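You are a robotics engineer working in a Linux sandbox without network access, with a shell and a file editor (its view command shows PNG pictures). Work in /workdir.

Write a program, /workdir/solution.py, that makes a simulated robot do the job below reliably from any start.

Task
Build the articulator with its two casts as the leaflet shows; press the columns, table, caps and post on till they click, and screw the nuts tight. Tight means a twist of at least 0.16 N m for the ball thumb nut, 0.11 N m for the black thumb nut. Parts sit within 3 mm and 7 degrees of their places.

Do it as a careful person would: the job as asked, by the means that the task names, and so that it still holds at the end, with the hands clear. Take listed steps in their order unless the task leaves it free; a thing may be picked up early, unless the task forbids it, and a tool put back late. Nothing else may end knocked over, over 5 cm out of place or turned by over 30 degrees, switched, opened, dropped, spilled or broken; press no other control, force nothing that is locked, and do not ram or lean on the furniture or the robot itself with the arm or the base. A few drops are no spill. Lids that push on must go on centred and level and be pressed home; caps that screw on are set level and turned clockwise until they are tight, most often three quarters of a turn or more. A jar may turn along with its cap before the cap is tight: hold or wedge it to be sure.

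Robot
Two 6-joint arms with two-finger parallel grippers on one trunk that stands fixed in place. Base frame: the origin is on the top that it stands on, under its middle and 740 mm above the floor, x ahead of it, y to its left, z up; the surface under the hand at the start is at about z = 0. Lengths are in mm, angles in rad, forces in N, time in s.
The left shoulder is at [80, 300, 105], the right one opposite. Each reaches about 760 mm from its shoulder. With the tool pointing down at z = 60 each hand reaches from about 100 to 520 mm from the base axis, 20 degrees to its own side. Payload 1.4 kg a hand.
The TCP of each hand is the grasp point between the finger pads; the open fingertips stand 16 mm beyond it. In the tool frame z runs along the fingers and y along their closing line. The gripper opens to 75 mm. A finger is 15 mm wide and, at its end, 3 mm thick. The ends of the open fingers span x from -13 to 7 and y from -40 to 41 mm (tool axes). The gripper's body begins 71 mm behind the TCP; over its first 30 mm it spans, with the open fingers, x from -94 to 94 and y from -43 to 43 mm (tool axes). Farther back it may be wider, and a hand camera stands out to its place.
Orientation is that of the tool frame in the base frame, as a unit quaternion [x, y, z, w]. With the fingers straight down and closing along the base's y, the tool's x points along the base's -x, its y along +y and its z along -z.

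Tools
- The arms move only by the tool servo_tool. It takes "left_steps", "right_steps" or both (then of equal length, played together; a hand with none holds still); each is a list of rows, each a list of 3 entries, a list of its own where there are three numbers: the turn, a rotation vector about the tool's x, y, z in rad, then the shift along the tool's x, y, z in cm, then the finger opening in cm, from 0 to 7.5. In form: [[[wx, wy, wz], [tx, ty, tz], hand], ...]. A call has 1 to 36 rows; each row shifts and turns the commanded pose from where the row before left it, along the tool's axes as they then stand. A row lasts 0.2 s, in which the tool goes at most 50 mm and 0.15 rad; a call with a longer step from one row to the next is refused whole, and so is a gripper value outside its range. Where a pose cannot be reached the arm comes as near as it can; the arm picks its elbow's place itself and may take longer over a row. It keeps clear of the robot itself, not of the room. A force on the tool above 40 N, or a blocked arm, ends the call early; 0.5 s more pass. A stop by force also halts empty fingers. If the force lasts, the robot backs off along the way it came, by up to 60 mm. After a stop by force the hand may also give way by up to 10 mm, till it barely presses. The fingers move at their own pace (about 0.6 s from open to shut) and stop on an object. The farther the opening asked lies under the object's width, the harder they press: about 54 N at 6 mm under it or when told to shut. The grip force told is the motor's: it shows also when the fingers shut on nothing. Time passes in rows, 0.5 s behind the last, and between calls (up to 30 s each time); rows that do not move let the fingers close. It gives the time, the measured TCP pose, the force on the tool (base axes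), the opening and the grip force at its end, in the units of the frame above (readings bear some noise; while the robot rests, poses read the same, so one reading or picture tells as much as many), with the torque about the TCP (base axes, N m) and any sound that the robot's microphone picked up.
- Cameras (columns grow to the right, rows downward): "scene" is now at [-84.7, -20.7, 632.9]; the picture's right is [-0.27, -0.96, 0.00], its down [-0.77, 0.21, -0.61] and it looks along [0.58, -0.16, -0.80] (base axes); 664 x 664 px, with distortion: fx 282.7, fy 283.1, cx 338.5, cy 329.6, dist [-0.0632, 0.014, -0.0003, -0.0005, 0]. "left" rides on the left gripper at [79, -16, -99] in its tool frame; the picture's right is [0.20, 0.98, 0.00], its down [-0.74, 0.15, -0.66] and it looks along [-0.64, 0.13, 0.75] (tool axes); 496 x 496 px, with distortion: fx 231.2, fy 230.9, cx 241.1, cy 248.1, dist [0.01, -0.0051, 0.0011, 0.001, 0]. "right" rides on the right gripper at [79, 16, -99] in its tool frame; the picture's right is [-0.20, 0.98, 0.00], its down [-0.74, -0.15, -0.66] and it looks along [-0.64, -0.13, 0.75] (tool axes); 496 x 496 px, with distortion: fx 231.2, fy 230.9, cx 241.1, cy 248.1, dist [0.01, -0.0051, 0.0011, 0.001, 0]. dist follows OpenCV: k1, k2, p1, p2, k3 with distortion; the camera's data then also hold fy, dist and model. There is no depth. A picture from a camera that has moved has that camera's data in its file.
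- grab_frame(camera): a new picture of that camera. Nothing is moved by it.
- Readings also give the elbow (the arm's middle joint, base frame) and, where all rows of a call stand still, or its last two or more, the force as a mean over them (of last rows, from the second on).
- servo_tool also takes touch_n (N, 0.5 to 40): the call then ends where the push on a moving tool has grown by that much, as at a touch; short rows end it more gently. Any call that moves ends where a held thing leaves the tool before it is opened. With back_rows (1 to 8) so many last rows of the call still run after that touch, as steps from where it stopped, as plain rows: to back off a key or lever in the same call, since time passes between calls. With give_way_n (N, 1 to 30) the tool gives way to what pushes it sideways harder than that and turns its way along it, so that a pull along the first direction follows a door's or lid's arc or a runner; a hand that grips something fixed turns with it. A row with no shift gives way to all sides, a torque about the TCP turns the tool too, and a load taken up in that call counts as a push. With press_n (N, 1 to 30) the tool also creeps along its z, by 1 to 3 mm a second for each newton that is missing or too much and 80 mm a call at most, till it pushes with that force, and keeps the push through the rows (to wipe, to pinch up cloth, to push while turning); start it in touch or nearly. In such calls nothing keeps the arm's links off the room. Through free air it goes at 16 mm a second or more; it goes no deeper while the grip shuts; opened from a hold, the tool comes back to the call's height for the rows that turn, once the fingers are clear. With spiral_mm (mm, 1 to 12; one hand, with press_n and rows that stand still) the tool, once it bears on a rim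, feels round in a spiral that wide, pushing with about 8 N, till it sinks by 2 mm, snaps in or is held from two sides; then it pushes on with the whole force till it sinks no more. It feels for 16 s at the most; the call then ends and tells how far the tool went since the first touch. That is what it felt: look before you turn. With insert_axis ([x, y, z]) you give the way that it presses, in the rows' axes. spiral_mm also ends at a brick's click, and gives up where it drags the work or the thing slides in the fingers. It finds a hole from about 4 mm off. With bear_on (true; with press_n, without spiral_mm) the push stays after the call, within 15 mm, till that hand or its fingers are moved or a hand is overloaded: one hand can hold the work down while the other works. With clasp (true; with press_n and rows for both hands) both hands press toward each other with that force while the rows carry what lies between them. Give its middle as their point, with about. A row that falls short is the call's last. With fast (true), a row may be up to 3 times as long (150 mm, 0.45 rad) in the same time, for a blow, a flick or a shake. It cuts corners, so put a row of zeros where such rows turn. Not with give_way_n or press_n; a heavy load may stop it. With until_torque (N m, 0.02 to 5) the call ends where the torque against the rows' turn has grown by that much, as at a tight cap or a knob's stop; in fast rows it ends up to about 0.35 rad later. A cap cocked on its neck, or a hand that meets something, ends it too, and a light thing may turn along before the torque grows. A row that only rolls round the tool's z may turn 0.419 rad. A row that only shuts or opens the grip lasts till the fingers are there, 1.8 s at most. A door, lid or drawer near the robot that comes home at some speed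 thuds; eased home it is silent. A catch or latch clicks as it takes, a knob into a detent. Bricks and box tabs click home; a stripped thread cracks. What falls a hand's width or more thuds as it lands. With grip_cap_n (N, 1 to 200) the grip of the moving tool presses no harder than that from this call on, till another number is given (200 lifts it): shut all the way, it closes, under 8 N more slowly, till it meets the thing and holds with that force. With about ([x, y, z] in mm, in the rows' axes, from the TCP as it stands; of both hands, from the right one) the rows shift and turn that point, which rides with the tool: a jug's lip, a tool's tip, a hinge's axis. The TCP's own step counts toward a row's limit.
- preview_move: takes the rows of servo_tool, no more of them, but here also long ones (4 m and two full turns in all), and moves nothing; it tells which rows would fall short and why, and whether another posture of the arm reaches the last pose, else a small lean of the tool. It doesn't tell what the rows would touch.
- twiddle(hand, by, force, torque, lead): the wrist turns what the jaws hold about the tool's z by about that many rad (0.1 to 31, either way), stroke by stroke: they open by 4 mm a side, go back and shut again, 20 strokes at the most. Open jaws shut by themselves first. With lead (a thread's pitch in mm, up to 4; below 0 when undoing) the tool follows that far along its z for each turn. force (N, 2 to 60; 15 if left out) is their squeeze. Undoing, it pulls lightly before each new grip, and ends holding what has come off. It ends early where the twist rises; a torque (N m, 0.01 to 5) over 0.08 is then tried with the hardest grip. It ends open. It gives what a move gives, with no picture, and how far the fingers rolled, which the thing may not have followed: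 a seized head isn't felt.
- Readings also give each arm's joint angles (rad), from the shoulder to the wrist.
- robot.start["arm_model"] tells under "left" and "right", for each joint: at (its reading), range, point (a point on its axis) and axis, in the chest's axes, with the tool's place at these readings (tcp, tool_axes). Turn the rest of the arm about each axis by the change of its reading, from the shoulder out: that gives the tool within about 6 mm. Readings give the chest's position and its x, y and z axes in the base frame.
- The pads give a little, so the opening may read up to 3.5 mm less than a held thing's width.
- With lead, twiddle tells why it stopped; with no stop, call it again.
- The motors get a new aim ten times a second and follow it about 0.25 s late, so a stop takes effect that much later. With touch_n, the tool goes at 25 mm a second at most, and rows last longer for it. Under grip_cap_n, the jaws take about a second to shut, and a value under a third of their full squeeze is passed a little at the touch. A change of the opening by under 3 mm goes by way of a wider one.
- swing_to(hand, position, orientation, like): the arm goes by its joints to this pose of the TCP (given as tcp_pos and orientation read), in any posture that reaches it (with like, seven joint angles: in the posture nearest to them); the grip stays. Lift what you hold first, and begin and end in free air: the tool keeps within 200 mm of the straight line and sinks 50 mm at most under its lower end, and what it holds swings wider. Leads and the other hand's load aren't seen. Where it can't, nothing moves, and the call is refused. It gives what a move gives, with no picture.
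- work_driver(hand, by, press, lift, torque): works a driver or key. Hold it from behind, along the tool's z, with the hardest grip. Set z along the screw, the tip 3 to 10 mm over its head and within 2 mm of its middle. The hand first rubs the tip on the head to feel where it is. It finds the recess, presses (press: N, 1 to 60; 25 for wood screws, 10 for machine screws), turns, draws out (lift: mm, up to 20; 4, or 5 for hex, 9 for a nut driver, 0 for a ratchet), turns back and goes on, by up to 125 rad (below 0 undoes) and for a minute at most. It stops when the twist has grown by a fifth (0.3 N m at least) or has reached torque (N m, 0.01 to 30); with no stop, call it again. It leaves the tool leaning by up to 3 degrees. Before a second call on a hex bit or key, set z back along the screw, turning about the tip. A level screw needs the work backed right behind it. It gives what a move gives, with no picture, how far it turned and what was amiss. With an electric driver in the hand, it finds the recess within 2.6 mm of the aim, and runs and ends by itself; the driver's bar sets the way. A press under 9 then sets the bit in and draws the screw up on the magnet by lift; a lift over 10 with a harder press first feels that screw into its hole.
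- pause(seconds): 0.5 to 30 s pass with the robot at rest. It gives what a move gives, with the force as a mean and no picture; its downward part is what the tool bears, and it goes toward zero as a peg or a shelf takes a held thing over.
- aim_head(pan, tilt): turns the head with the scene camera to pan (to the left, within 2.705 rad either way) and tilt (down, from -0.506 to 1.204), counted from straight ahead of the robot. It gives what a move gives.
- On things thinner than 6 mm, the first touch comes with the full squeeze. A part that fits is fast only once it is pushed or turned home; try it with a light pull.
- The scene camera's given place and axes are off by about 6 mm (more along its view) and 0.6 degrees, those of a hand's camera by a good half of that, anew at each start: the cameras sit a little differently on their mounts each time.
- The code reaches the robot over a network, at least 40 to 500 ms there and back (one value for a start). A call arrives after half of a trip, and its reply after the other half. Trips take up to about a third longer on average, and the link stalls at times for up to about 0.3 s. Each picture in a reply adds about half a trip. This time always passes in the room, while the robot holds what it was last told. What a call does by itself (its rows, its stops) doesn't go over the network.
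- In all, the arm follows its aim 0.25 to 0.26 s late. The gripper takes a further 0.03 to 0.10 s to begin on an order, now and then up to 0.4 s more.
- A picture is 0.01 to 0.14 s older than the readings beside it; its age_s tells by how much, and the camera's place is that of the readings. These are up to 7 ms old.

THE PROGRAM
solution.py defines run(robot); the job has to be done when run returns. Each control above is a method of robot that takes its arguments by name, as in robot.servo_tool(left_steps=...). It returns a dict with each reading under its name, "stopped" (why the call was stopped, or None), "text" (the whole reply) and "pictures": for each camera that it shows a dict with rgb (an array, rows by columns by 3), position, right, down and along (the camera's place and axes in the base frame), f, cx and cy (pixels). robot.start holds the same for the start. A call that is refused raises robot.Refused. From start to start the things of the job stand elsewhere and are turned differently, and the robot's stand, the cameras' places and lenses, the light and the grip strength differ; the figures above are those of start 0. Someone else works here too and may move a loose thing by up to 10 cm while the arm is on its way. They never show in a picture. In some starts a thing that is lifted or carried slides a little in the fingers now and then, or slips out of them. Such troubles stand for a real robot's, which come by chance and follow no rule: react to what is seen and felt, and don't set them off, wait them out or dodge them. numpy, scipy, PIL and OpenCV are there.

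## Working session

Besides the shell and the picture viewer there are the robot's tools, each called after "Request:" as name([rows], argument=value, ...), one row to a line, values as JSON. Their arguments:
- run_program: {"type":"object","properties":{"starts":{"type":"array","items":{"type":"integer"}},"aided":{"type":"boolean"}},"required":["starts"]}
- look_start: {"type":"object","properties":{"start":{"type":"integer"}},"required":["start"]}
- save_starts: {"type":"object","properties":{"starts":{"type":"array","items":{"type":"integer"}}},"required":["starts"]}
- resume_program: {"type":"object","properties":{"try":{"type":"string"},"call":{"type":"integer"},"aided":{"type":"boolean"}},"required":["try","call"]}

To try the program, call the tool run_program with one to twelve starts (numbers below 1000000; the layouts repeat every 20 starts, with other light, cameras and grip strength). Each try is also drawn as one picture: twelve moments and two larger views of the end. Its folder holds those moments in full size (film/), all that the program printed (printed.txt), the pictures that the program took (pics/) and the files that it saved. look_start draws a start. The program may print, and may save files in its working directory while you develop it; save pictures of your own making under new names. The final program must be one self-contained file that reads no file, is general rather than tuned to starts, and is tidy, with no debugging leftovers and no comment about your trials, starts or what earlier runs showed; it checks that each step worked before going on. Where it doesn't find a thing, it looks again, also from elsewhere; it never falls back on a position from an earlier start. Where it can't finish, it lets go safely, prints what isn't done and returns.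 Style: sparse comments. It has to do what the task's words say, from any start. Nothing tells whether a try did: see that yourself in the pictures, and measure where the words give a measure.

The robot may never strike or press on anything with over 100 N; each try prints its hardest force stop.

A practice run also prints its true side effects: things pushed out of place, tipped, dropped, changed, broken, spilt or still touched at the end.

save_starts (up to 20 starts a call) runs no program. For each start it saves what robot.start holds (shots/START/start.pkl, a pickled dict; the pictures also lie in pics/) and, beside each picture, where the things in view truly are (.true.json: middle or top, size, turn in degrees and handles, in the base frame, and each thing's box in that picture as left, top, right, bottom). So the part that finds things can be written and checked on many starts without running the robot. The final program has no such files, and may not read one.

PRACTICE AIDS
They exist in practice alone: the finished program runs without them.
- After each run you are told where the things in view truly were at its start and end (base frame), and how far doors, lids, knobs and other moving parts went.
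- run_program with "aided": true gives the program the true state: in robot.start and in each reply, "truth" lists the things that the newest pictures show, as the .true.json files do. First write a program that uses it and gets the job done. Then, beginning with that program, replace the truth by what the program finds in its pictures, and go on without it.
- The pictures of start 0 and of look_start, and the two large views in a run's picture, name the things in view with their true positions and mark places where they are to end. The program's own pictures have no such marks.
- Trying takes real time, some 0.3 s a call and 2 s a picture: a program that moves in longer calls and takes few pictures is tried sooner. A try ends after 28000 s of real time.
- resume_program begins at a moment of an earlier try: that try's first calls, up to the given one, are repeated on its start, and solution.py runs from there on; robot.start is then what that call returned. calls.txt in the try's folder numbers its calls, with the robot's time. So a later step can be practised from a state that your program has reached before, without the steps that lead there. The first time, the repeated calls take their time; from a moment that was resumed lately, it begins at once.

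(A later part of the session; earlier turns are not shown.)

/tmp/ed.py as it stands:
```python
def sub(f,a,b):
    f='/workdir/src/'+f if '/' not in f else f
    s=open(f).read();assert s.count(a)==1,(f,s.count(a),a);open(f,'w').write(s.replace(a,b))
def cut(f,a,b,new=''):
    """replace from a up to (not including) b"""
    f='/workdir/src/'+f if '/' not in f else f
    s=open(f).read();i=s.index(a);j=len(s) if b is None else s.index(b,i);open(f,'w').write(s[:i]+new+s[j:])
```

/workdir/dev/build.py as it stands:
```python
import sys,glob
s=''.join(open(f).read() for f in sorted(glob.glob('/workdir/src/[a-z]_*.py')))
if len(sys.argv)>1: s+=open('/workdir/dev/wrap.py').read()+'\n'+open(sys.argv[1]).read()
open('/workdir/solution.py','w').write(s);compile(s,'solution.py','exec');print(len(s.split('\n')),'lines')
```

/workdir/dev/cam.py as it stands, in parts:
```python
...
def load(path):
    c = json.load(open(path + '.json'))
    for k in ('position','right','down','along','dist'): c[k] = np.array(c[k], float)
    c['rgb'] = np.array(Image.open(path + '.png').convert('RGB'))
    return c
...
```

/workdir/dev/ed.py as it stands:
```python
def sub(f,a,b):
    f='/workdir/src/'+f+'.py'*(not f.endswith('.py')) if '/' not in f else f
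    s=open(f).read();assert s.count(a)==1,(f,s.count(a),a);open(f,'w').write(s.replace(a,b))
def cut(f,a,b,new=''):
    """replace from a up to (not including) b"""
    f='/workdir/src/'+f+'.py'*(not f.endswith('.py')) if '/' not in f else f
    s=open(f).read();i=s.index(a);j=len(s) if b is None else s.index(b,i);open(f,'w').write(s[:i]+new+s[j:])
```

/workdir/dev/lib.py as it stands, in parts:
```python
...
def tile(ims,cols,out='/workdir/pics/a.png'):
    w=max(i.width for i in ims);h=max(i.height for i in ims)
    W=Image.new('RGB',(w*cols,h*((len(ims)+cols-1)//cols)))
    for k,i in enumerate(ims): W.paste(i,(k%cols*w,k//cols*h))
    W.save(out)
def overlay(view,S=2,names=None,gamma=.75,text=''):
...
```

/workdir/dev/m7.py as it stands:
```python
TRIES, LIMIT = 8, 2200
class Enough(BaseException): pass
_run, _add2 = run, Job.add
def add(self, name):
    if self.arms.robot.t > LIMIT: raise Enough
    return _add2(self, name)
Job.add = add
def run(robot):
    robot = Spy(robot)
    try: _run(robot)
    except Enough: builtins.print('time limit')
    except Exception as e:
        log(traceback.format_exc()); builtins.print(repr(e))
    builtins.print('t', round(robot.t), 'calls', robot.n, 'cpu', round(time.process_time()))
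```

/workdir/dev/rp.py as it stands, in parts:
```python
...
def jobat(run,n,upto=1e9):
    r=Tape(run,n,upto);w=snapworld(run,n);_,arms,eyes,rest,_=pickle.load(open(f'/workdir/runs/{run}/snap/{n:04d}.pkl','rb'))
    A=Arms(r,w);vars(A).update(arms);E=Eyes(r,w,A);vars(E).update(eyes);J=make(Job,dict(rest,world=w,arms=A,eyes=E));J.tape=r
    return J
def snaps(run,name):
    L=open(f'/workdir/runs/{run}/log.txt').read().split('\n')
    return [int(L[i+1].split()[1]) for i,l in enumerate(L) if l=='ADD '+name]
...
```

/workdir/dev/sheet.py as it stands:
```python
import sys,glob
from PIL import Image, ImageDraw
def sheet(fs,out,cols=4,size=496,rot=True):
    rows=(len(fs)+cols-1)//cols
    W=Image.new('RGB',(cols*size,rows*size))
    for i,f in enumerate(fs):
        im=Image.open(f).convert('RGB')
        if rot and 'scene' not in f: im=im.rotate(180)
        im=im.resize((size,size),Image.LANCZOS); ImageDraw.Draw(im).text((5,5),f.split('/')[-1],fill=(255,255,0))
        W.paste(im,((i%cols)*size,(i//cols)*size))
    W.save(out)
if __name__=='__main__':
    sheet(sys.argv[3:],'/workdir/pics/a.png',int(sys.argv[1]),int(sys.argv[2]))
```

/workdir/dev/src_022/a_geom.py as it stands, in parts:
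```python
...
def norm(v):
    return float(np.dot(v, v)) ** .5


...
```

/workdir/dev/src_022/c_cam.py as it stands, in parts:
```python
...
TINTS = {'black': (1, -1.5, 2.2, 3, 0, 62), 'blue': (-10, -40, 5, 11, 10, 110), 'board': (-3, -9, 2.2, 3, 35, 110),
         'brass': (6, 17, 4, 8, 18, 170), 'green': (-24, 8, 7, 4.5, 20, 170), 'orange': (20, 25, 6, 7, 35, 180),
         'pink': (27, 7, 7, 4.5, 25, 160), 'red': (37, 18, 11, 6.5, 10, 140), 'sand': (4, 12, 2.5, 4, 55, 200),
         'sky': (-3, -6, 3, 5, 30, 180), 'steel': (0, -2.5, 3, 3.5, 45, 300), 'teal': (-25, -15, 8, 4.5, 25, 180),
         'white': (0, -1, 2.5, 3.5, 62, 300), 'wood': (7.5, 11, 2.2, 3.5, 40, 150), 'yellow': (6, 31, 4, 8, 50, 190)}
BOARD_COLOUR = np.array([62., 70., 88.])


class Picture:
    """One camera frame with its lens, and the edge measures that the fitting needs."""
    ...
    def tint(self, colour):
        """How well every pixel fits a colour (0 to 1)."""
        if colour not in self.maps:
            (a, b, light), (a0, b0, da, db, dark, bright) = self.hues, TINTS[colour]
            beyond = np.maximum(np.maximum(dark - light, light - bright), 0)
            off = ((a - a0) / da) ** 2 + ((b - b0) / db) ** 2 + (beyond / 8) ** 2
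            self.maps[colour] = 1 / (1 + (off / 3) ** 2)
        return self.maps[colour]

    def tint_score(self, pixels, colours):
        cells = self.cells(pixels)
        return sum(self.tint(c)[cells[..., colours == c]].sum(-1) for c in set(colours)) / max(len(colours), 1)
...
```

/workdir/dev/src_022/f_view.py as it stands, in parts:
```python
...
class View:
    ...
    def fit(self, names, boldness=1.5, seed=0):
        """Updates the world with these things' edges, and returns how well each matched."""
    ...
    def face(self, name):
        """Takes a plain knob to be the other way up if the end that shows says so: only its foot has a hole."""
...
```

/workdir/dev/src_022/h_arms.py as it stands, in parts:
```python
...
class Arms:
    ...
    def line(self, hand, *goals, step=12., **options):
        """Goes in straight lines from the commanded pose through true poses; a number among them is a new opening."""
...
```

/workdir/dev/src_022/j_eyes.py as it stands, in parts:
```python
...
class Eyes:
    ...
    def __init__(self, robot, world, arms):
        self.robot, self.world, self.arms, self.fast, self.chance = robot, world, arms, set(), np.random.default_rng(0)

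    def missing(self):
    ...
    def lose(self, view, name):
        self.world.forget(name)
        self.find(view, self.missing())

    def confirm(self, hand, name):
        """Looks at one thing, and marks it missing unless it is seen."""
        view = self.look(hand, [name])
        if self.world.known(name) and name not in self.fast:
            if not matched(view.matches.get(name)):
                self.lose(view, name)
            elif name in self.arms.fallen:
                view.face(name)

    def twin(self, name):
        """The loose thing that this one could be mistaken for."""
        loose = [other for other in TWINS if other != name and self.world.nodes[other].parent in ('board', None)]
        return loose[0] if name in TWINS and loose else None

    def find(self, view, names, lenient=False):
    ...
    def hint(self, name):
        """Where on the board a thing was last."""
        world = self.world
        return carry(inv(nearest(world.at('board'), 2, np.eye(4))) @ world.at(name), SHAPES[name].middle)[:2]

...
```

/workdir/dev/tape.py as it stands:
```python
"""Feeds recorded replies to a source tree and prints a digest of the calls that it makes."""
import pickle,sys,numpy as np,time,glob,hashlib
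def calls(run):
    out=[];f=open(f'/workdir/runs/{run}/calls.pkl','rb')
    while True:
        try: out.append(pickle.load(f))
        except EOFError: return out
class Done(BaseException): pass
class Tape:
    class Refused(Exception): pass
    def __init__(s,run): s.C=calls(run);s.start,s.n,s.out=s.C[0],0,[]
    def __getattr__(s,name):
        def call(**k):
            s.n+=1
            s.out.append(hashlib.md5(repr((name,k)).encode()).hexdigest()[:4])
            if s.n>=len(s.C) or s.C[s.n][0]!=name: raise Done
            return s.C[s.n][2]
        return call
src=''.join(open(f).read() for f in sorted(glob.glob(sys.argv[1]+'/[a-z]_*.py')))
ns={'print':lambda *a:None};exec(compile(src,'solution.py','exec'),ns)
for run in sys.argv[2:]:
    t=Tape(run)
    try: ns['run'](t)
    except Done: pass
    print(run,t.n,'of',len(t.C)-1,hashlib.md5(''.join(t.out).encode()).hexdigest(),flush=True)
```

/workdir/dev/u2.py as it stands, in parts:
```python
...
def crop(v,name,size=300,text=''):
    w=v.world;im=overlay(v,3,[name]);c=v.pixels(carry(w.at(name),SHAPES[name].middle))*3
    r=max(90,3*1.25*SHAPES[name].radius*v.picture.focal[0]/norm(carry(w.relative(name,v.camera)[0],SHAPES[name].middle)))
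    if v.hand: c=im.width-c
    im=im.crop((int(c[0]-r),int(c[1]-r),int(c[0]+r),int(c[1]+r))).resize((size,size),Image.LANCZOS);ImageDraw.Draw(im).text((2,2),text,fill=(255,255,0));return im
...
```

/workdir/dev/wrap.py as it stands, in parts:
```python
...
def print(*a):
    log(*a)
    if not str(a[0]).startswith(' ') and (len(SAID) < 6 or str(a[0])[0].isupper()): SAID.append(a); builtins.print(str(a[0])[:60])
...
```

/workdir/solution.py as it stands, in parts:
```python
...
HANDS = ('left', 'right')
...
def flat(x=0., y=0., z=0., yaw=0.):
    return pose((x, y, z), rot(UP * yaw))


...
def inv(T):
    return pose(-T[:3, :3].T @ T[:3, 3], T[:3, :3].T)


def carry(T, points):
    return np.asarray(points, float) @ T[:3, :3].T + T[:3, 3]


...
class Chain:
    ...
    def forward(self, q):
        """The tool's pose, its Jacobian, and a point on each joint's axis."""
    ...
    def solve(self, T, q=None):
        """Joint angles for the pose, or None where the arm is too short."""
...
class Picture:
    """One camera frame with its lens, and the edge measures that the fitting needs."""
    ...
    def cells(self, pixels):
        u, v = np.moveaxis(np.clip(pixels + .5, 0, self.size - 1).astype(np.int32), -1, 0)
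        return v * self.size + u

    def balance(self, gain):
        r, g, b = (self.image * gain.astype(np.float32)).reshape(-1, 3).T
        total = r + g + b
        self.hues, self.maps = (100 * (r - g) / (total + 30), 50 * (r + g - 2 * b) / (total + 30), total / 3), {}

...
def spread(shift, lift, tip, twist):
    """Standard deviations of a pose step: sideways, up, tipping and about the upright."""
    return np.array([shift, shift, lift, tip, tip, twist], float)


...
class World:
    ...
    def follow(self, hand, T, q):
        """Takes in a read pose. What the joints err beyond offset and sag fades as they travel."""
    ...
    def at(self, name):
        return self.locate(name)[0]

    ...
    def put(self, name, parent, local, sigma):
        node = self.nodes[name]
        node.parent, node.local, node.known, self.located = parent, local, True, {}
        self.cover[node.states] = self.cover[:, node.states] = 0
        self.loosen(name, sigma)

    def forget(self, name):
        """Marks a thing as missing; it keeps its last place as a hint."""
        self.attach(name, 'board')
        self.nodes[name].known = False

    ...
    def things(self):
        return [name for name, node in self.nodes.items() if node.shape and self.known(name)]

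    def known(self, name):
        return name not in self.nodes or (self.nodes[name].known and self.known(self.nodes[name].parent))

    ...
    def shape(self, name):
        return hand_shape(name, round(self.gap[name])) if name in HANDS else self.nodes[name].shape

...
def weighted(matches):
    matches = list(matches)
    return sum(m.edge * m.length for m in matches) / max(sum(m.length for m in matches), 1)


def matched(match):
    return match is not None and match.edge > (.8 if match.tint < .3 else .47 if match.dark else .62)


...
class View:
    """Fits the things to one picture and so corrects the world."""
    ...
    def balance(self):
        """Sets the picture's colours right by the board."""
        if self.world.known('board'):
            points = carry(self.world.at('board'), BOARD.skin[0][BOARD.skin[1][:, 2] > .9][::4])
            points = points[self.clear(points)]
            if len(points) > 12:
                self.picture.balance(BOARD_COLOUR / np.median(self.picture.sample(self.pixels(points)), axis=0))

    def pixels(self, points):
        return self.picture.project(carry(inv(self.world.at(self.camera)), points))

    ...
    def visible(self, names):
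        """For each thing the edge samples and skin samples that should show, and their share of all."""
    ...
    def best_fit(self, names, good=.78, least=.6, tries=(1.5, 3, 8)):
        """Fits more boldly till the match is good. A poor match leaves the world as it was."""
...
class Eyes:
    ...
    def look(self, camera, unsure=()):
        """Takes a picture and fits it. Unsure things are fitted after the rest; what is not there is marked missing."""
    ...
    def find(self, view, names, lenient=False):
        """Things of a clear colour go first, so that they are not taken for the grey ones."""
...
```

View /workdir/pics/a.png

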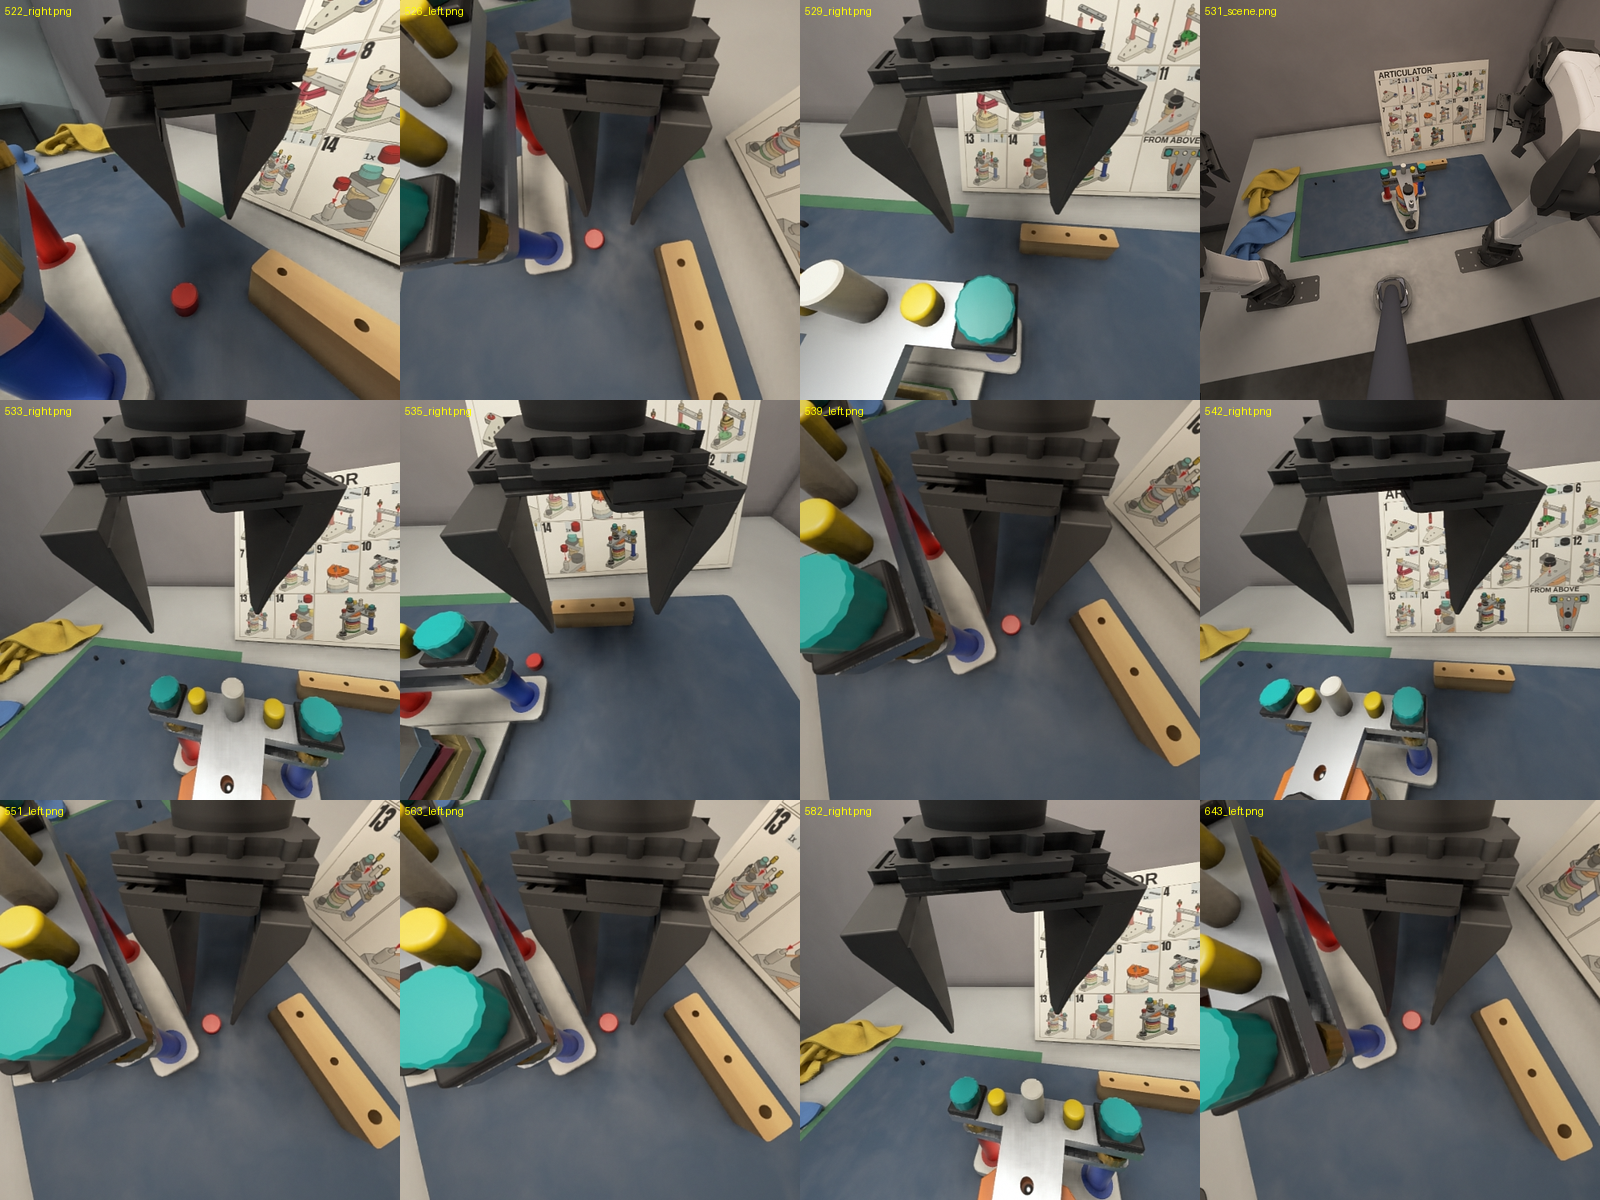

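```bash
cd /workdir && F=""; for s in 84 85 86 87 88 89 91 92 93 94 95; do f=$(ls runs/022_start$s/pics/*.png | tail -1); F="$F $f"; done; python3 dev/sheet.py 4 440 $F; echo $F; cat dev/u2.py | head -40; cat dev/rc2.py
```

```text
runs/022_start84/pics/549_right.png runs/022_start85/pics/541_right.png runs/022_start86/pics/531_right.png runs/022_start87/pics/561_right.png runs/022_start88/pics/523_right.png runs/022_start89/pics/539_right.png runs/022_start91/pics/539_right.png runs/022_start92/pics/532_right.png runs/022_start93/pics/523_right.png runs/022_start94/pics/523_right.png runs/022_start95/pics/524_right.png
exec(open('/workdir/dev/lib.py').read())
def viewat(run,n):
    """the view of the picture taken at call n (a snapshot with that number must exist)"""
    C=CALLS.setdefault(run,None) or CALLS.__setitem__(run,calls(run)) or CALLS[run]
    w=snapworld(run,n);cam=C[n][1]['camera'];v=View(w,cam,C[n][2]['pictures'][cam]);return w,v,C[n][2].get('truth')
CALLS={}
def crop(v,name,size=300,text=''):
    w=v.world;im=overlay(v,3,[name]);c=v.pixels(carry(w.at(name),SHAPES[name].middle))*3
    r=max(90,3*1.25*SHAPES[name].radius*v.picture.focal[0]/norm(carry(w.relative(name,v.camera)[0],SHAPES[name].middle)))
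    if v.hand: c=im.width-c
    im=im.crop((int(c[0]-r),int(c[1]-r),int(c[0]+r),int(c[1]+r))).resize((size,size),Image.LANCZOS);ImageDraw.Draw(im).text((2,2),text,fill=(255,255,0));return im
if __name__=='__main__':
    ims=[]
    for run,n,name in [('015_start12',96,'red column'),('015_start12',96,'left teal cap'),('015_start11',91,'upper frame'),('015_start19',73,'upper cast'),('015_start17',89,'green plate')]:
        w,v,truth=viewat(run,n);t=time.process_time();h=Hunt(v,name,np.random.default_rng(0));t1=time.process_time()
        for free in (False,True):
            G=h.guesses(rests(name),free);t2=time.process_time();print(name,free,len(G),round(t1-t,2),round(t2-t1,2));t1=t2
            for T in (G+G+G)[:3]:
                w.put(name,'board',T,np.zeros(6));ims.append(crop(v,name,text=f'{name} {free}'))
    tile(ims,6)
exec(open('/workdir/dev/rc.py').read().split("if __name__")[0])
def trial(name,rest,seed):
    rng=np.random.default_rng(seed);J=staged(seed%20,name);w=J.world;sh=SHAPES[name];part=PARTS[name];J.chance=rng
    a,b=np.array(TRUE[name]),J.seat_of(name)[:2,3]
    for _ in range(200):
        p=a+(b-a)*rng.random()+rng.normal(0,50,2);T=flat(*p,8,rng.uniform(0,6.28))@rest
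        P=carry(T,sh.cloud)
        if (abs(p-(305,-85))<(145,345)).all() and min(w.shape(n).distance(carry(inv(w.at(n)),P)) for n in w.things() if n not in('board',name))>3: break
    def lay(n,T): w.put(n,None,T,np.zeros(6));w.attach(n,'board')
    lay(name,T);out=[f'{name} {np.degrees(tilt_of(T)):.0f}@{p.round()}'];t=time.process_time()
    for k in range(7):
        plan=J.choose(name,15);n=name
        if not plan:
            cloud=carry(w.at(name),sh.cloud)
            gaps={o:SHAPES[o].distance(carry(inv(w.at(o)),cloud),60) for o in J.due() if o!=name and w.nodes[o].parent=='board'}
            for n in sorted(gaps,key=gaps.get)[:3]:
                spots=J.spots(n);plan=gaps[n]<45 and plan_move(w,n,15,lambda G:restings(w,n,G,spots),15)
                if plan: break
            if not plan: out.append('NOPLAN');break
        space=Space(w,plan.hand,min(plan.grip.width+8,75),without=[n],alone=True);s=f'{plan.hand[0]}{np.degrees(slant(plan.pose)):.0f}/p{np.degrees(slant(plan.grasp)):.0f}'
        if n==name and stance(space,J.seatings(name,plan.grasp,2.5),part.depth+3): out.append(s+' SEAT');break
        e=stance(space,plan.ends(plan.grasp),15);T=e.pose@inv(plan.grasp);up=SHAPES[n].settle(T[2,:3])
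        R=toward(T[:3,:3]@up,UP)@T[:3,:3];c=carry(T,SHAPES[n].middle);lay(n,flat(c[0],c[1],8)@SHAPES[n].lying(R))
        out.append(('' if n==name else n+':')+s+f'>{np.degrees(tilt_of(T)):.0f}>{np.degrees(tilt_of(w.at(n))):.0f}@{c[:2].round()}')
    else: out.append('LOOP')
    print(' | '.join(out),f'{time.process_time()-t:.0f}s',flush=True)
if __name__=='__main__':
    k=int(sys.argv[1])
    for name in sys.argv[3].split(','):
        R=rests(name)
        for i in range(int(sys.argv[2])): trial(name,R[-1-(i*5)%len(R)] if name not in PINS else R[0],k+i)
```

View /workdir/pics/a.png

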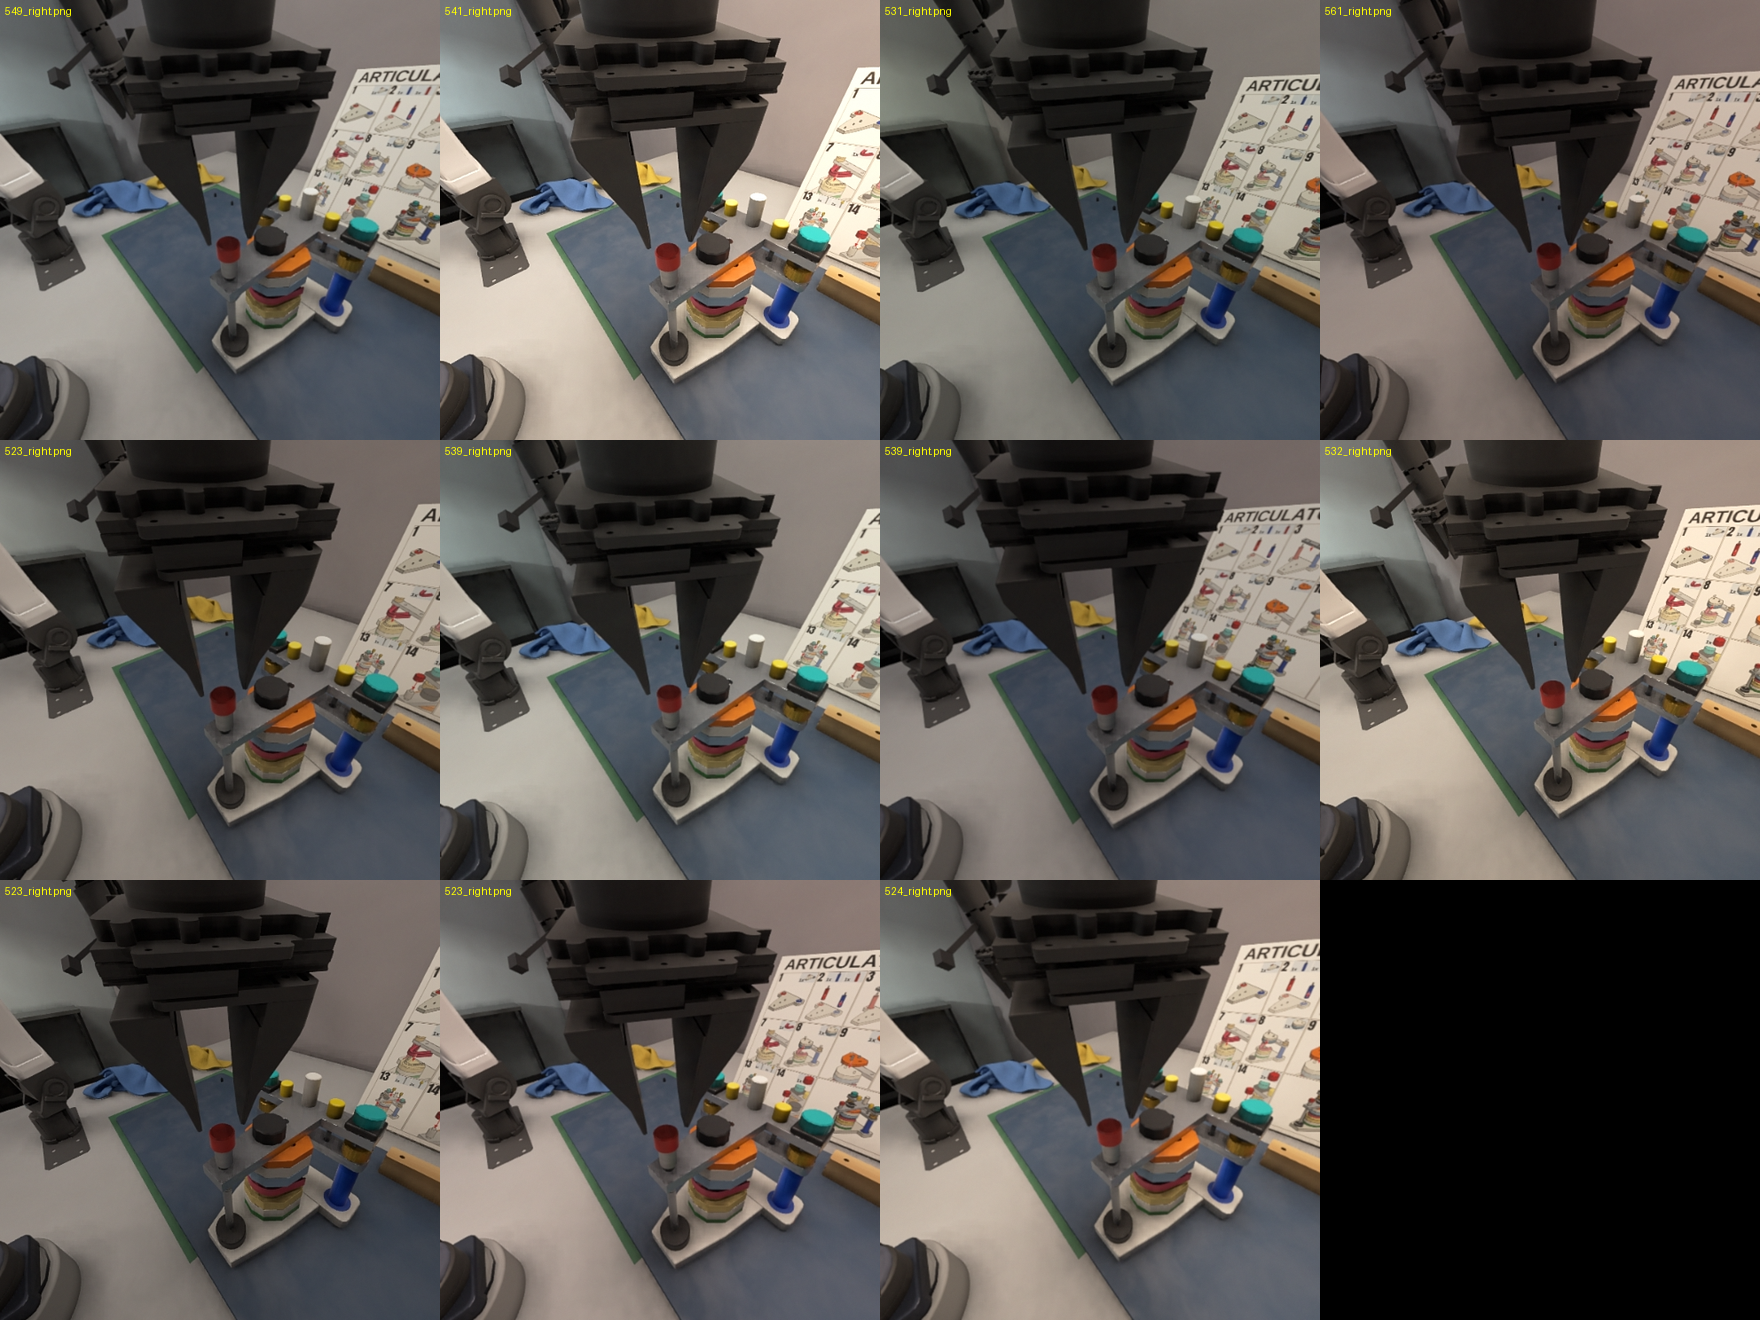

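```bash
cd /workdir && cat dev/lib.py | head -40; cat > dev/hues.py <<'E'
"""Collects the hues of well-matched things while replaying recorded replies."""
import pickle,sys,numpy as np,glob
exec(open('/workdir/dev/tape.py').read().split("src=''")[0])
src=''.join(open(f).read() for f in sorted(glob.glob('/workdir/dev/src_022/[a-z]_*.py')))
ns={'print':lambda *a:None};exec(compile(src,'solution.py','exec'),ns)
rows=[];look=ns['Eyes'].look;carry=ns['carry']
def spy(self,camera,*a):
    v=look(self,camera,*a);w=self.world
    names=[n for n,m in v.matches.items() if m.edge>.7 and w.known(n) and n!='board']
    for n,(_,skin,_) in (v.visible(names) if names else {}).items():
        sh=w.shape(n)
        if len(skin):
            c=v.picture.cells(v.pixels(carry(w.at(n),sh.skin[0][skin])));H=np.array([h[c] for h in v.picture.hues]).T
            top=(sh.skin[1][skin]@w.at(n)[2,:3])>.9
            for col in set(sh.skin[2][skin]):
                for t in (0,1):
                    i=(sh.skin[2][skin]==col)&(top==t)
                    if i.sum()>5: rows.append((run,self.robot.n,camera,n,str(col),t,*np.median(H[i],axis=0),v.matches[n].tint))
    return v
ns['Eyes'].look=spy
for run in sys.argv[2:]:
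    try: ns['run'](Tape(run))
    except Done: pass
    pickle.dump(rows,open(sys.argv[1],'wb'));print(run,len(rows),flush=True)
E
export OMP_NUM_THREADS=1 OPENBLAS_NUM_THREADS=1
nohup python3 dev/hues.py /tmp/h1.pkl 021_start72 021_start74 021_start76 021_start79 > /tmp/h1.txt 2>&1 &
python3 dev/build.py dev/m7.py
```

```text
import os;os.environ['OMP_NUM_THREADS']=os.environ['OPENBLAS_NUM_THREADS']='1'
import sys,glob,pickle,time,os,json
from PIL import Image,ImageDraw
for _f in sorted(glob.glob('/workdir/src/[a-z]_*.py')): exec(compile(open(_f).read(),_f,'exec'))
np.set_printoptions(precision=2,suppress=True,linewidth=170)
def tile(ims,cols,out='/workdir/pics/a.png'):
    w=max(i.width for i in ims);h=max(i.height for i in ims)
    W=Image.new('RGB',(w*cols,h*((len(ims)+cols-1)//cols)))
    for k,i in enumerate(ims): W.paste(i,(k%cols*w,k//cols*h))
    W.save(out)
def overlay(view,S=2,names=None,gamma=.75,text=''):
    w=view.world;im=cv2.resize((255*(view.picture.rgb/255.)**gamma).astype(np.uint8),None,fx=S,fy=S,interpolation=cv2.INTER_CUBIC)
    for group in ([w.things()]+([[view.hand]] if view.hand else []) if names is None else [names] if names else []):
        for n,(i,_,_) in view.visible(group).items():
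            if len(i):
                e=view.edges(w.shape(n),w.relative(n,view.camera)[0],i)
                for p in (e.pixel+.5)*S-.5: cv2.circle(im,(int(round(p[0])),int(round(p[1]))),0,(0,255,255),-1)
    im=Image.fromarray(im);im=im.rotate(180) if view.hand else im
    if text: ImageDraw.Draw(im).text((5,im.height-14),text,fill=(255,255,0))
    return im
TRUE={'base':(310,-85),'red column':(420,155),'blue column':(420,220),'cross bar':(230,55),'left ball nut':(360,155),'right ball nut':(360,220),'incisal table':(300,155),'black nut':(405,-50),
 'left teal cap':(240,160),'right teal cap':(240,220),'red cap':(405,-110),'post':(300,220),'green plate':(225,-200),'lower cast':(230,-297),'upper cast':(230,-394),'wax bite':(327,60),'orange plate':(320,-240),'upper frame':(430,-360),
 'left lock pin':(415,-170),'right lock pin':(415,-210),'incisal pin':(415,-250),'rack':(415,-210)}
def loadlog(run):
    L=pickle.load(open(f'/workdir/runs/{run}/log.pkl','rb'));return L['log'] if isinstance(L,dict) else L
def loadstart(s): return pickle.load(open(f'/workdir/shots/{s}/start.pkl','rb'))
def trueworld(st,sig=.3):
    w=World(st,SHAPES);w.put('board',None,flat(305,-85,8),spread(.3,.05,.0003,.001))
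    for n,(x,y) in TRUE.items():
        w.put(n,None,flat(x,y,8),spread(sig,.05,.04 if 'pin' in n else .001,.003));w.attach(n,'board')
    return w
def calls(run):
    f=open(f'/workdir/runs/{run}/calls.pkl','rb');out=[]
    while True:
        try: out.append(pickle.load(f))
        except EOFError: return out
def make(cls,d):
    o=cls.__new__(cls);vars(o).update(d);return o
def snapworld(run,n):
    w,arms,eyes,rest,k=pickle.load(open(f'/workdir/runs/{run}/snap/{n:04d}.pkl','rb'))
2414 lines
```

Request:
run_program(starts=[90])

```text
start 90: the program ran to its end; ended at 884 s after 480 calls; force stops 0; side effects: none; picture: runs/023_start90/film.png
truly, at the start (base frame, mm): cross bar middle [230.0, 55.0, 13.0], turned -90.0 degrees; green mounting plate middle [225.0, -200.0, 16.0], turned -90.0 degrees; yellow lower cast middle [230.0, -297.0, 28.0], turned -90.0 degrees; pink wax bite middle [327.0, 60.0, 14.0], turned -90.0 degrees; orange mounting plate middle [320.0, -240.0, 22.0], turned -90.0 degrees; upper frame middle [371.0, -360.0, 21.0], turned -90.0 degrees; yellow lock pin middle [415.0, -170.0, 37.0], turned -90.0 degrees; yellow lock pin middle [415.0, -210.0, 37.0], turned -90.0 degrees; incisal pin middle [415.0, -248.0, 73.0], turned -90.0 degrees; red column middle [420.0, 155.0, 51.0], turned -90.0 degrees; blue column middle [420.0, 220.0, 51.0], turned -90.0 degrees; ball thumb nut middle [360.0, 155.0, 24.0], turned -90.0 degrees; ball thumb nut middle [360.0, 220.0, 24.0], turned -90.0 degrees; incisal table middle [300.0, 155.0, 14.0], turned -90.0 degrees; black thumb nut middle [405.0, -50.0, 15.0], turned -90.0 degrees; teal condyle cap middle [240.0, 160.0, 14.0], turned -90.0 degrees
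truly, at the end (base frame, mm): cross bar middle [310.0, -84.0, 99.0], turned -89.0 degrees; green mounting plate middle [250.0, -85.0, 34.0], turned -91.0 degrees; yellow lower cast middle [250.0, -85.0, 55.0], turned -91.0 degrees; pink wax bite middle [250.0, -85.0, 77.0], turned -92.0 degrees; blue upper cast middle [249.0, -85.0, 102.0], turned -92.0 degrees; orange mounting plate middle [250.0, -85.0, 132.0], turned -93.0 degrees; upper frame middle [252.0, -84.0, 139.0], turned -90.0 degrees; yellow lock pin middle [310.0, -56.0, 124.0], turned -33.0 degrees; yellow lock pin middle [311.0, -112.0, 124.0], turned -35.0 degrees; incisal pin middle [193.0, -85.0, 103.0], turned -45.0 degrees; red column middle [310.0, -30.0, 69.0], turned -79.0 degrees; blue column middle [310.0, -140.0, 69.0], turned -136.0 degrees; ball thumb nut middle [310.0, -140.0, 120.0], turned -141.0 degrees; ball thumb nut middle [310.0, -30.0, 120.0], turned -152.0 degrees; incisal table middle [192.0, -85.0, 32.0], turned -142.0 degrees; black thumb nut middle [244.0, -84.0, 144.0], turned -163.0 degrees
The articulator is built.
t 884 calls 480 cpu 77
```

```bash
cd /workdir && cp dev/final_022.py solution.py; cat /tmp/h1.txt; grep -A1 "ADD red cap" runs/023_start90/log.txt; cat > /tmp/g1.py <<'E'
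exec(open('/workdir/dev/rp.py').read())
run='023_start90';n=snaps(run,'red cap')[0]
def picture(f):
    d=json.load(open(f+'.json'));d['rgb']=np.array(Image.open(f+'.png').convert('RGB'));return d
def setup(name):
    J=jobat(run,n);w=J.world;cam=name.split('_')[1];d=picture('/workdir/runs/022_start90/pics/'+name)
    T=Picture(d).told@inv(w.mounts[cam]);q=w.chains[cam].solve(T);w.follow(cam,T,q);w.gap[cam]=32
    o=HANDS[cam=='left'];q=np.array([-.35,-.15,1.6,1.3,np.pi/2,0]);w.follow(o,w.chains[o].forward(q)[0],q)
    w.forget('red cap');v=View(w,cam,d);v.matches=v.best_fit(w.things());v.balance();return J,w,v
if __name__=='__main__':
  ims=[]
  for name in ['526_left','539_left','551_left','563_left','575_left','643_left']:
    J,w,v=setup(name);print(name,round(weighted(v.matches.values()),2))
    J.eyes.find(v,['red cap']);print('  found',w.known('red cap'),np.round(v.matches.get('red cap',0),2))
    w.put('red cap',None,flat(357,-133,8),spread(6,.05,.001,0));m=v.best_fit(['red cap'])['red cap']
    c=v.picture.cells(v.pixels(carry(w.at('red cap'),[(0,0,12)])));print('  fit',w.at('red cap')[:3,3],np.round(m,2),[h[c] for h in v.picture.hues],matched(m))
E
python3 /tmp/g1.py
```

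```text
021_start72 3690
021_start74 7223
021_start76 10729
021_start79 13900
ADD red cap
SNAP 465
526_left 0.78
  found False 0
  fit [ 350.3  -136.92    8.  ] [  0.64 155.     0.2    1.     0.  ] [array([15.37], dtype=float32), array([7.03], dtype=float32), array([120.63], dtype=float32)] False
539_left 0.74
  found False 0
  fit [ 350.06 -137.34    8.  ] [  0.64 152.69   0.27   1.     0.  ] [array([16.93], dtype=float32), array([8.08], dtype=float32), array([119.62], dtype=float32)] False
551_left 0.76
  found False 0
  fit [ 349.78 -137.21    8.  ] [  0.65 151.05   0.26   1.     0.  ] [array([16.92], dtype=float32), array([7.83], dtype=float32), array([116.96], dtype=float32)] False
563_left 0.77
  found False 0
  fit [ 349.83 -136.98    8.  ] [  0.71 149.47   0.24   1.     0.  ] [array([16.06], dtype=float32), array([7.71], dtype=float32), array([118.35], dtype=float32)] False
575_left 0.76
  found False 0
  fit [ 349.78 -137.23    8.  ] [  0.61 149.36   0.21   1.     0.  ] [array([15.73], dtype=float32), array([7.42], dtype=float32), array([122.18], dtype=float32)] False
643_left 0.77
  found False 0
  fit [ 357. -133.    8.] [  0.49 150.9    0.19   1.     0.  ] [array([-0.39], dtype=float32), array([-5.38], dtype=float32), array([69.02], dtype=float32)] False
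```

```bash
cd /workdir && cat > /tmp/g2.py <<'E'
exec(open('/workdir/dev/lib.py').read())
R=pickle.load(open('/tmp/h1.pkl','rb'))
ims=[]
for col in ['red','teal','green','orange','pink','yellow','blue','brass']:
    rows=[r for r in R if r[4]==col];A=np.array([r[5:9] for r in rows],float);a0,b0,da,db,d,br=TINTS[col]
    s=(A[:,1]*a0+A[:,2]*b0)/(a0*a0+b0*b0)
    off=((A[:,1]-a0)/da)**2+((A[:,2]-b0)/db)**2+(np.maximum(np.maximum(d-A[:,3],A[:,3]-br),0)/8)**2;t=1/(1+(off/3)**2)
    print(col,len(A),'top',int(A[:,0].sum()),'tint<.3: top',(t[A[:,0]==1]<.3).mean().round(3),'side',(t[A[:,0]==0]<.3).mean().round(3))
    im=Image.new('RGB',(400,400),'white');D=ImageDraw.Draw(im);D.text((5,5),col+' x=light/250 y=saturation/1.6',fill='black')
    for y in (.5,1): D.line((0,400-y*250,400,400-y*250),fill='grey')
    for x in (50,100,150,200): D.line((x*1.6,20,x*1.6,400),fill='lightgrey')
    for k,(top,a,b,l) in enumerate(A): D.ellipse((l*1.6-1,400-s[k]*250-1,l*1.6+1,400-s[k]*250+1),fill=('red' if t[k]<.3 else 'blue' if top else 'green'))
    ims.append(im)
tile(ims,4)
E
python3 /tmp/g2.py
```

```text
red 895 top 296 tint<.3: top 0.03 side 0.053
teal 1119 top 535 tint<.3: top 0.036 side 0.005
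green 531 top 248 tint<.3: top 0.008 side 0.216
orange 662 top 390 tint<.3: top 0.0 side 0.004
pink 663 top 299 tint<.3: top 0.074 side 0.0
yellow 906 top 432 tint<.3: top 0.093 side 0.002
blue 430 top 31 tint<.3: top 0.0 side 0.0
brass 1278 top 605 tint<.3: top 0.0 side 0.013
```

View /workdir/pics/a.png

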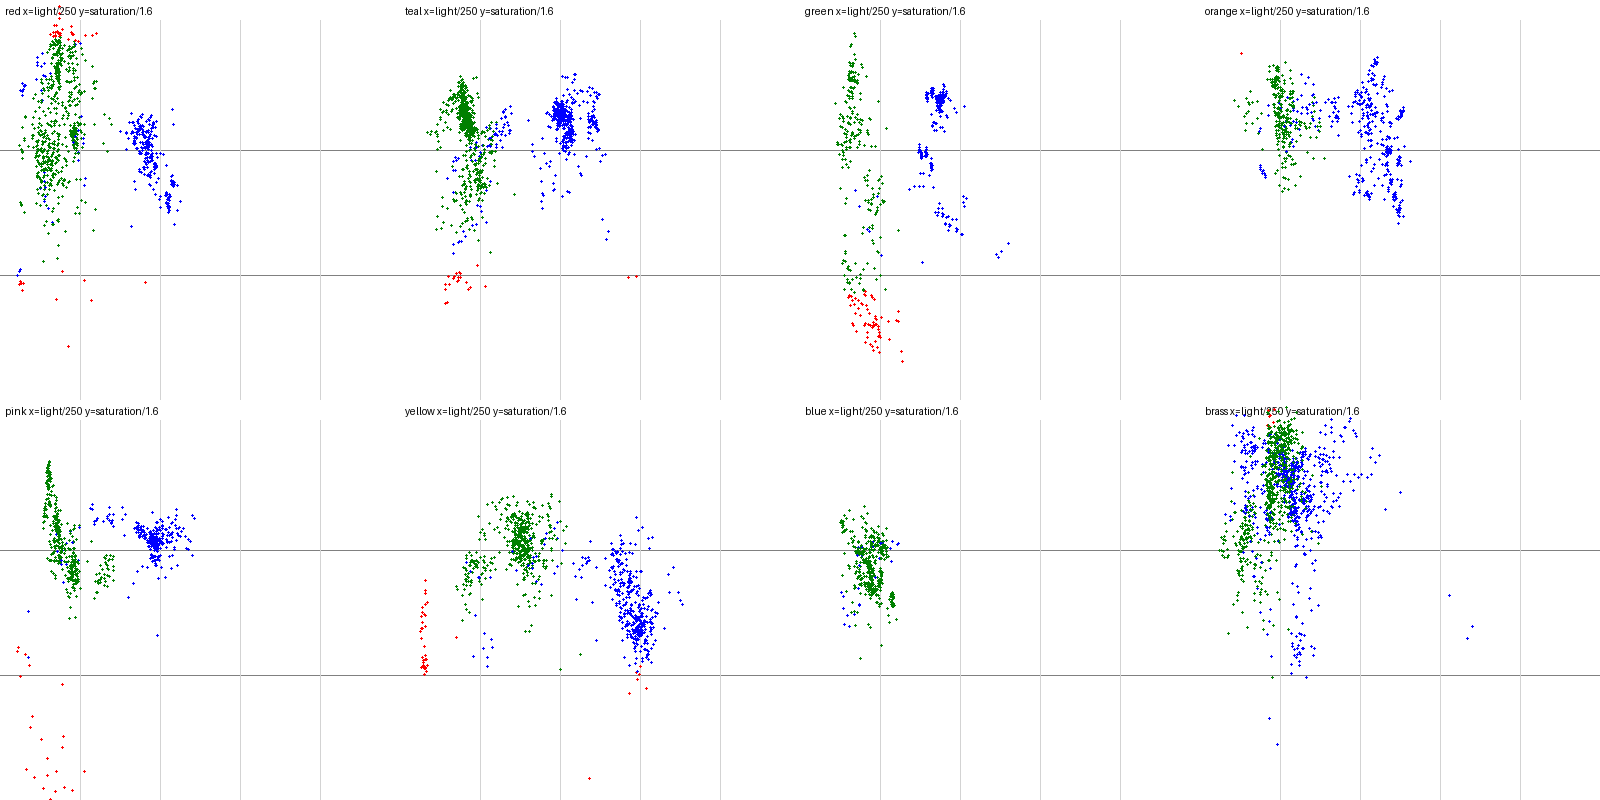

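```bash
cd /workdir && cat > /tmp/e1.py <<'E'
exec(open('/workdir/dev/ed.py').read())
sub('c_cam',"BOARD_COLOUR = np.array([62., 70., 88.])\n","""BOARD_COLOUR = np.array([62., 70., 88.])
# The brightness beyond which a glossy colour may be paled by glare.
GLARE = {'red': 90, 'green': 95, 'pink': 100, 'teal': 115}
""")
sub('c_cam',"""            beyond = np.maximum(np.maximum(dark - light, light - bright), 0)
            off = ((a - a0) / da) ** 2 + ((b - b0) / db) ** 2 + (beyond / 8) ** 2
""","""            beyond = np.maximum(np.maximum(dark - light, light - bright), 0)
            if colour in GLARE:
                palest = np.clip(1 - (light - GLARE[colour]) / 50, .5, 1)
                saturation = np.clip((a * a0 + b * b0) / (a0 ** 2 + b0 ** 2), palest, 1)
                a, b = a / saturation, b / saturation
            off = ((a - a0) / da) ** 2 + ((b - b0) / db) ** 2 + (beyond / 8) ** 2
""")
sub('j_eyes',"""        self.robot, self.world, self.arms, self.fast, self.chance = robot, world, arms, set(), np.random.default_rng(0)
""","""        self.robot, self.world, self.arms, self.chance = robot, world, arms, np.random.default_rng(0)
        self.fast, self.missed = set(), {}
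""")
cut('j_eyes',"    def confirm(self","    def twin(self",'''    def confirm(self, hand, name):
        """Looks at one thing, and marks it missing unless it is seen.
        A faint match will do where the thing has been missed once and then found again."""
        view = self.look(hand, [name])
        if self.world.known(name) and name not in self.fast:
            match, again = view.matches.get(name), norm(self.hint(name) - self.missed.get(name, np.inf)) < 5
            if matched(match):
                if name in self.arms.fallen:
                    view.face(name)
            elif not (again and match and match.edge > .45):
                self.missed[name] = self.hint(name)
                self.lose(view, name)

''')
E
python3 /tmp/e1.py; python3 /tmp/g1.py; cat dev/rc.py | head -20
```

```text
526_left 0.78
  found False 0
  fit [ 350.31 -136.87    8.  ] [  0.65 154.99   0.81   1.     0.  ] [array([15.37], dtype=float32), array([7.03], dtype=float32), array([120.63], dtype=float32)] True
539_left 0.74
  found False 0
  fit [ 349.87 -137.4     8.  ] [  0.6  152.71   0.82   1.     0.  ] [array([16.91], dtype=float32), array([8.08], dtype=float32), array([119.02], dtype=float32)] False
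551_left 0.76
  found False 0
  fit [ 349.67 -137.2     8.  ] [  0.66 151.07   0.83   1.     0.  ] [array([16.92], dtype=float32), array([7.83], dtype=float32), array([116.96], dtype=float32)] True
563_left 0.77
  found False 0
  fit [ 357. -133.    8.] [  0.49 149.54   0.81   1.     0.  ] [array([-1.88], dtype=float32), array([-6.32], dtype=float32), array([61.55], dtype=float32)] False
575_left 0.76
  found False 0
  fit [ 357. -133.    8.] [  0.44 149.34   0.82   1.     0.  ] [array([-0.8], dtype=float32), array([-5.97], dtype=float32), array([68.35], dtype=float32)] False
643_left 0.77
  found False 0
  fit [ 357. -133.    8.] [  0.49 150.9    0.86   1.     0.  ] [array([-0.39], dtype=float32), array([-5.38], dtype=float32), array([69.02], dtype=float32)] False
"""offline tests of recovery planning"""
exec(open('/workdir/dev/lib.py').read())
def staged(start,name):
    st=loadstart(start);w=trueworld(st)
    for n,p in PARTS.items():
        if n==name: break
        w.put(n,p.on,pose(p.seat),np.zeros(6))
    for n in PINS:
        if w.nodes[n].parent=='board': w.attach(n,'rack')
    for h in HANDS:
        q=np.array([-.35,-.15,1.6,1.3,np.pi/2,0]);w.follow(h,w.chains[h].forward(q)[0],q)
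    J=make(Job,dict(world=w,chance=np.random.default_rng(0),balks=0));J.arms=Arms(None,w);J.eyes=Eyes(None,w,J.arms)
    return J
if __name__=='__main__':
    for name in PARTS:
        J=staged(0,name);w=J.world;part=PARTS[name];t=time.process_time();out=[]
        print(name,'rests',[(round(np.degrees(tilt_of(T))),round(np.degrees(heading(T[2,:3])))) for T in rests(name)])
        for gi,grip in enumerate(part.grips):
            for way in [np.pi/2] if grip.way is None else [grip.way,grip.way+np.pi]:
                for hand in HANDS:
```

```bash
cd /workdir && cat > /tmp/g3.py <<'E'
exec(open('/tmp/g1.py').read().split("if __name__")[0])
ims=[]
for name in ['526_left','539_left','551_left']:
    J,w,v=setup(name);w.put('red cap',None,flat(350,-137,8),spread(1,.05,.001,0));m=v.fit(['red cap'])['red cap'];print(m)
    for names in ([],['red cap']):
        im=overlay(v,12,names);c=im.width-(v.pixels(carry(w.at('red cap'),(0,0,6)))+.5)*12
        ims.append(im.crop((int(c[0]-250),int(c[1]-250),int(c[0]+250),int(c[1]+250))))
tile(ims[::2]+ims[1::2],3)
E
sed -i 's/int(round(p\[1\]))),0,(0,255,255),-1)/int(round(p[1]))),S\/\/5,(0,255,255),-1)/' dev/lib.py; python3 /tmp/g3.py
```

```text
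Match(edge=np.float64(0.6823566308313463), length=np.float64(155.017364577926), tint=np.float32(0.786979), share=np.float64(1.0), dark=False)
Match(edge=np.float64(0.622793383775187), length=np.float64(152.7031562018232), tint=np.float32(0.80938065), share=np.float64(1.0), dark=False)
Match(edge=np.float64(0.6781301279456874), length=np.float64(151.06663052480977), tint=np.float32(0.8328603), share=np.float64(1.0), dark=False)
```

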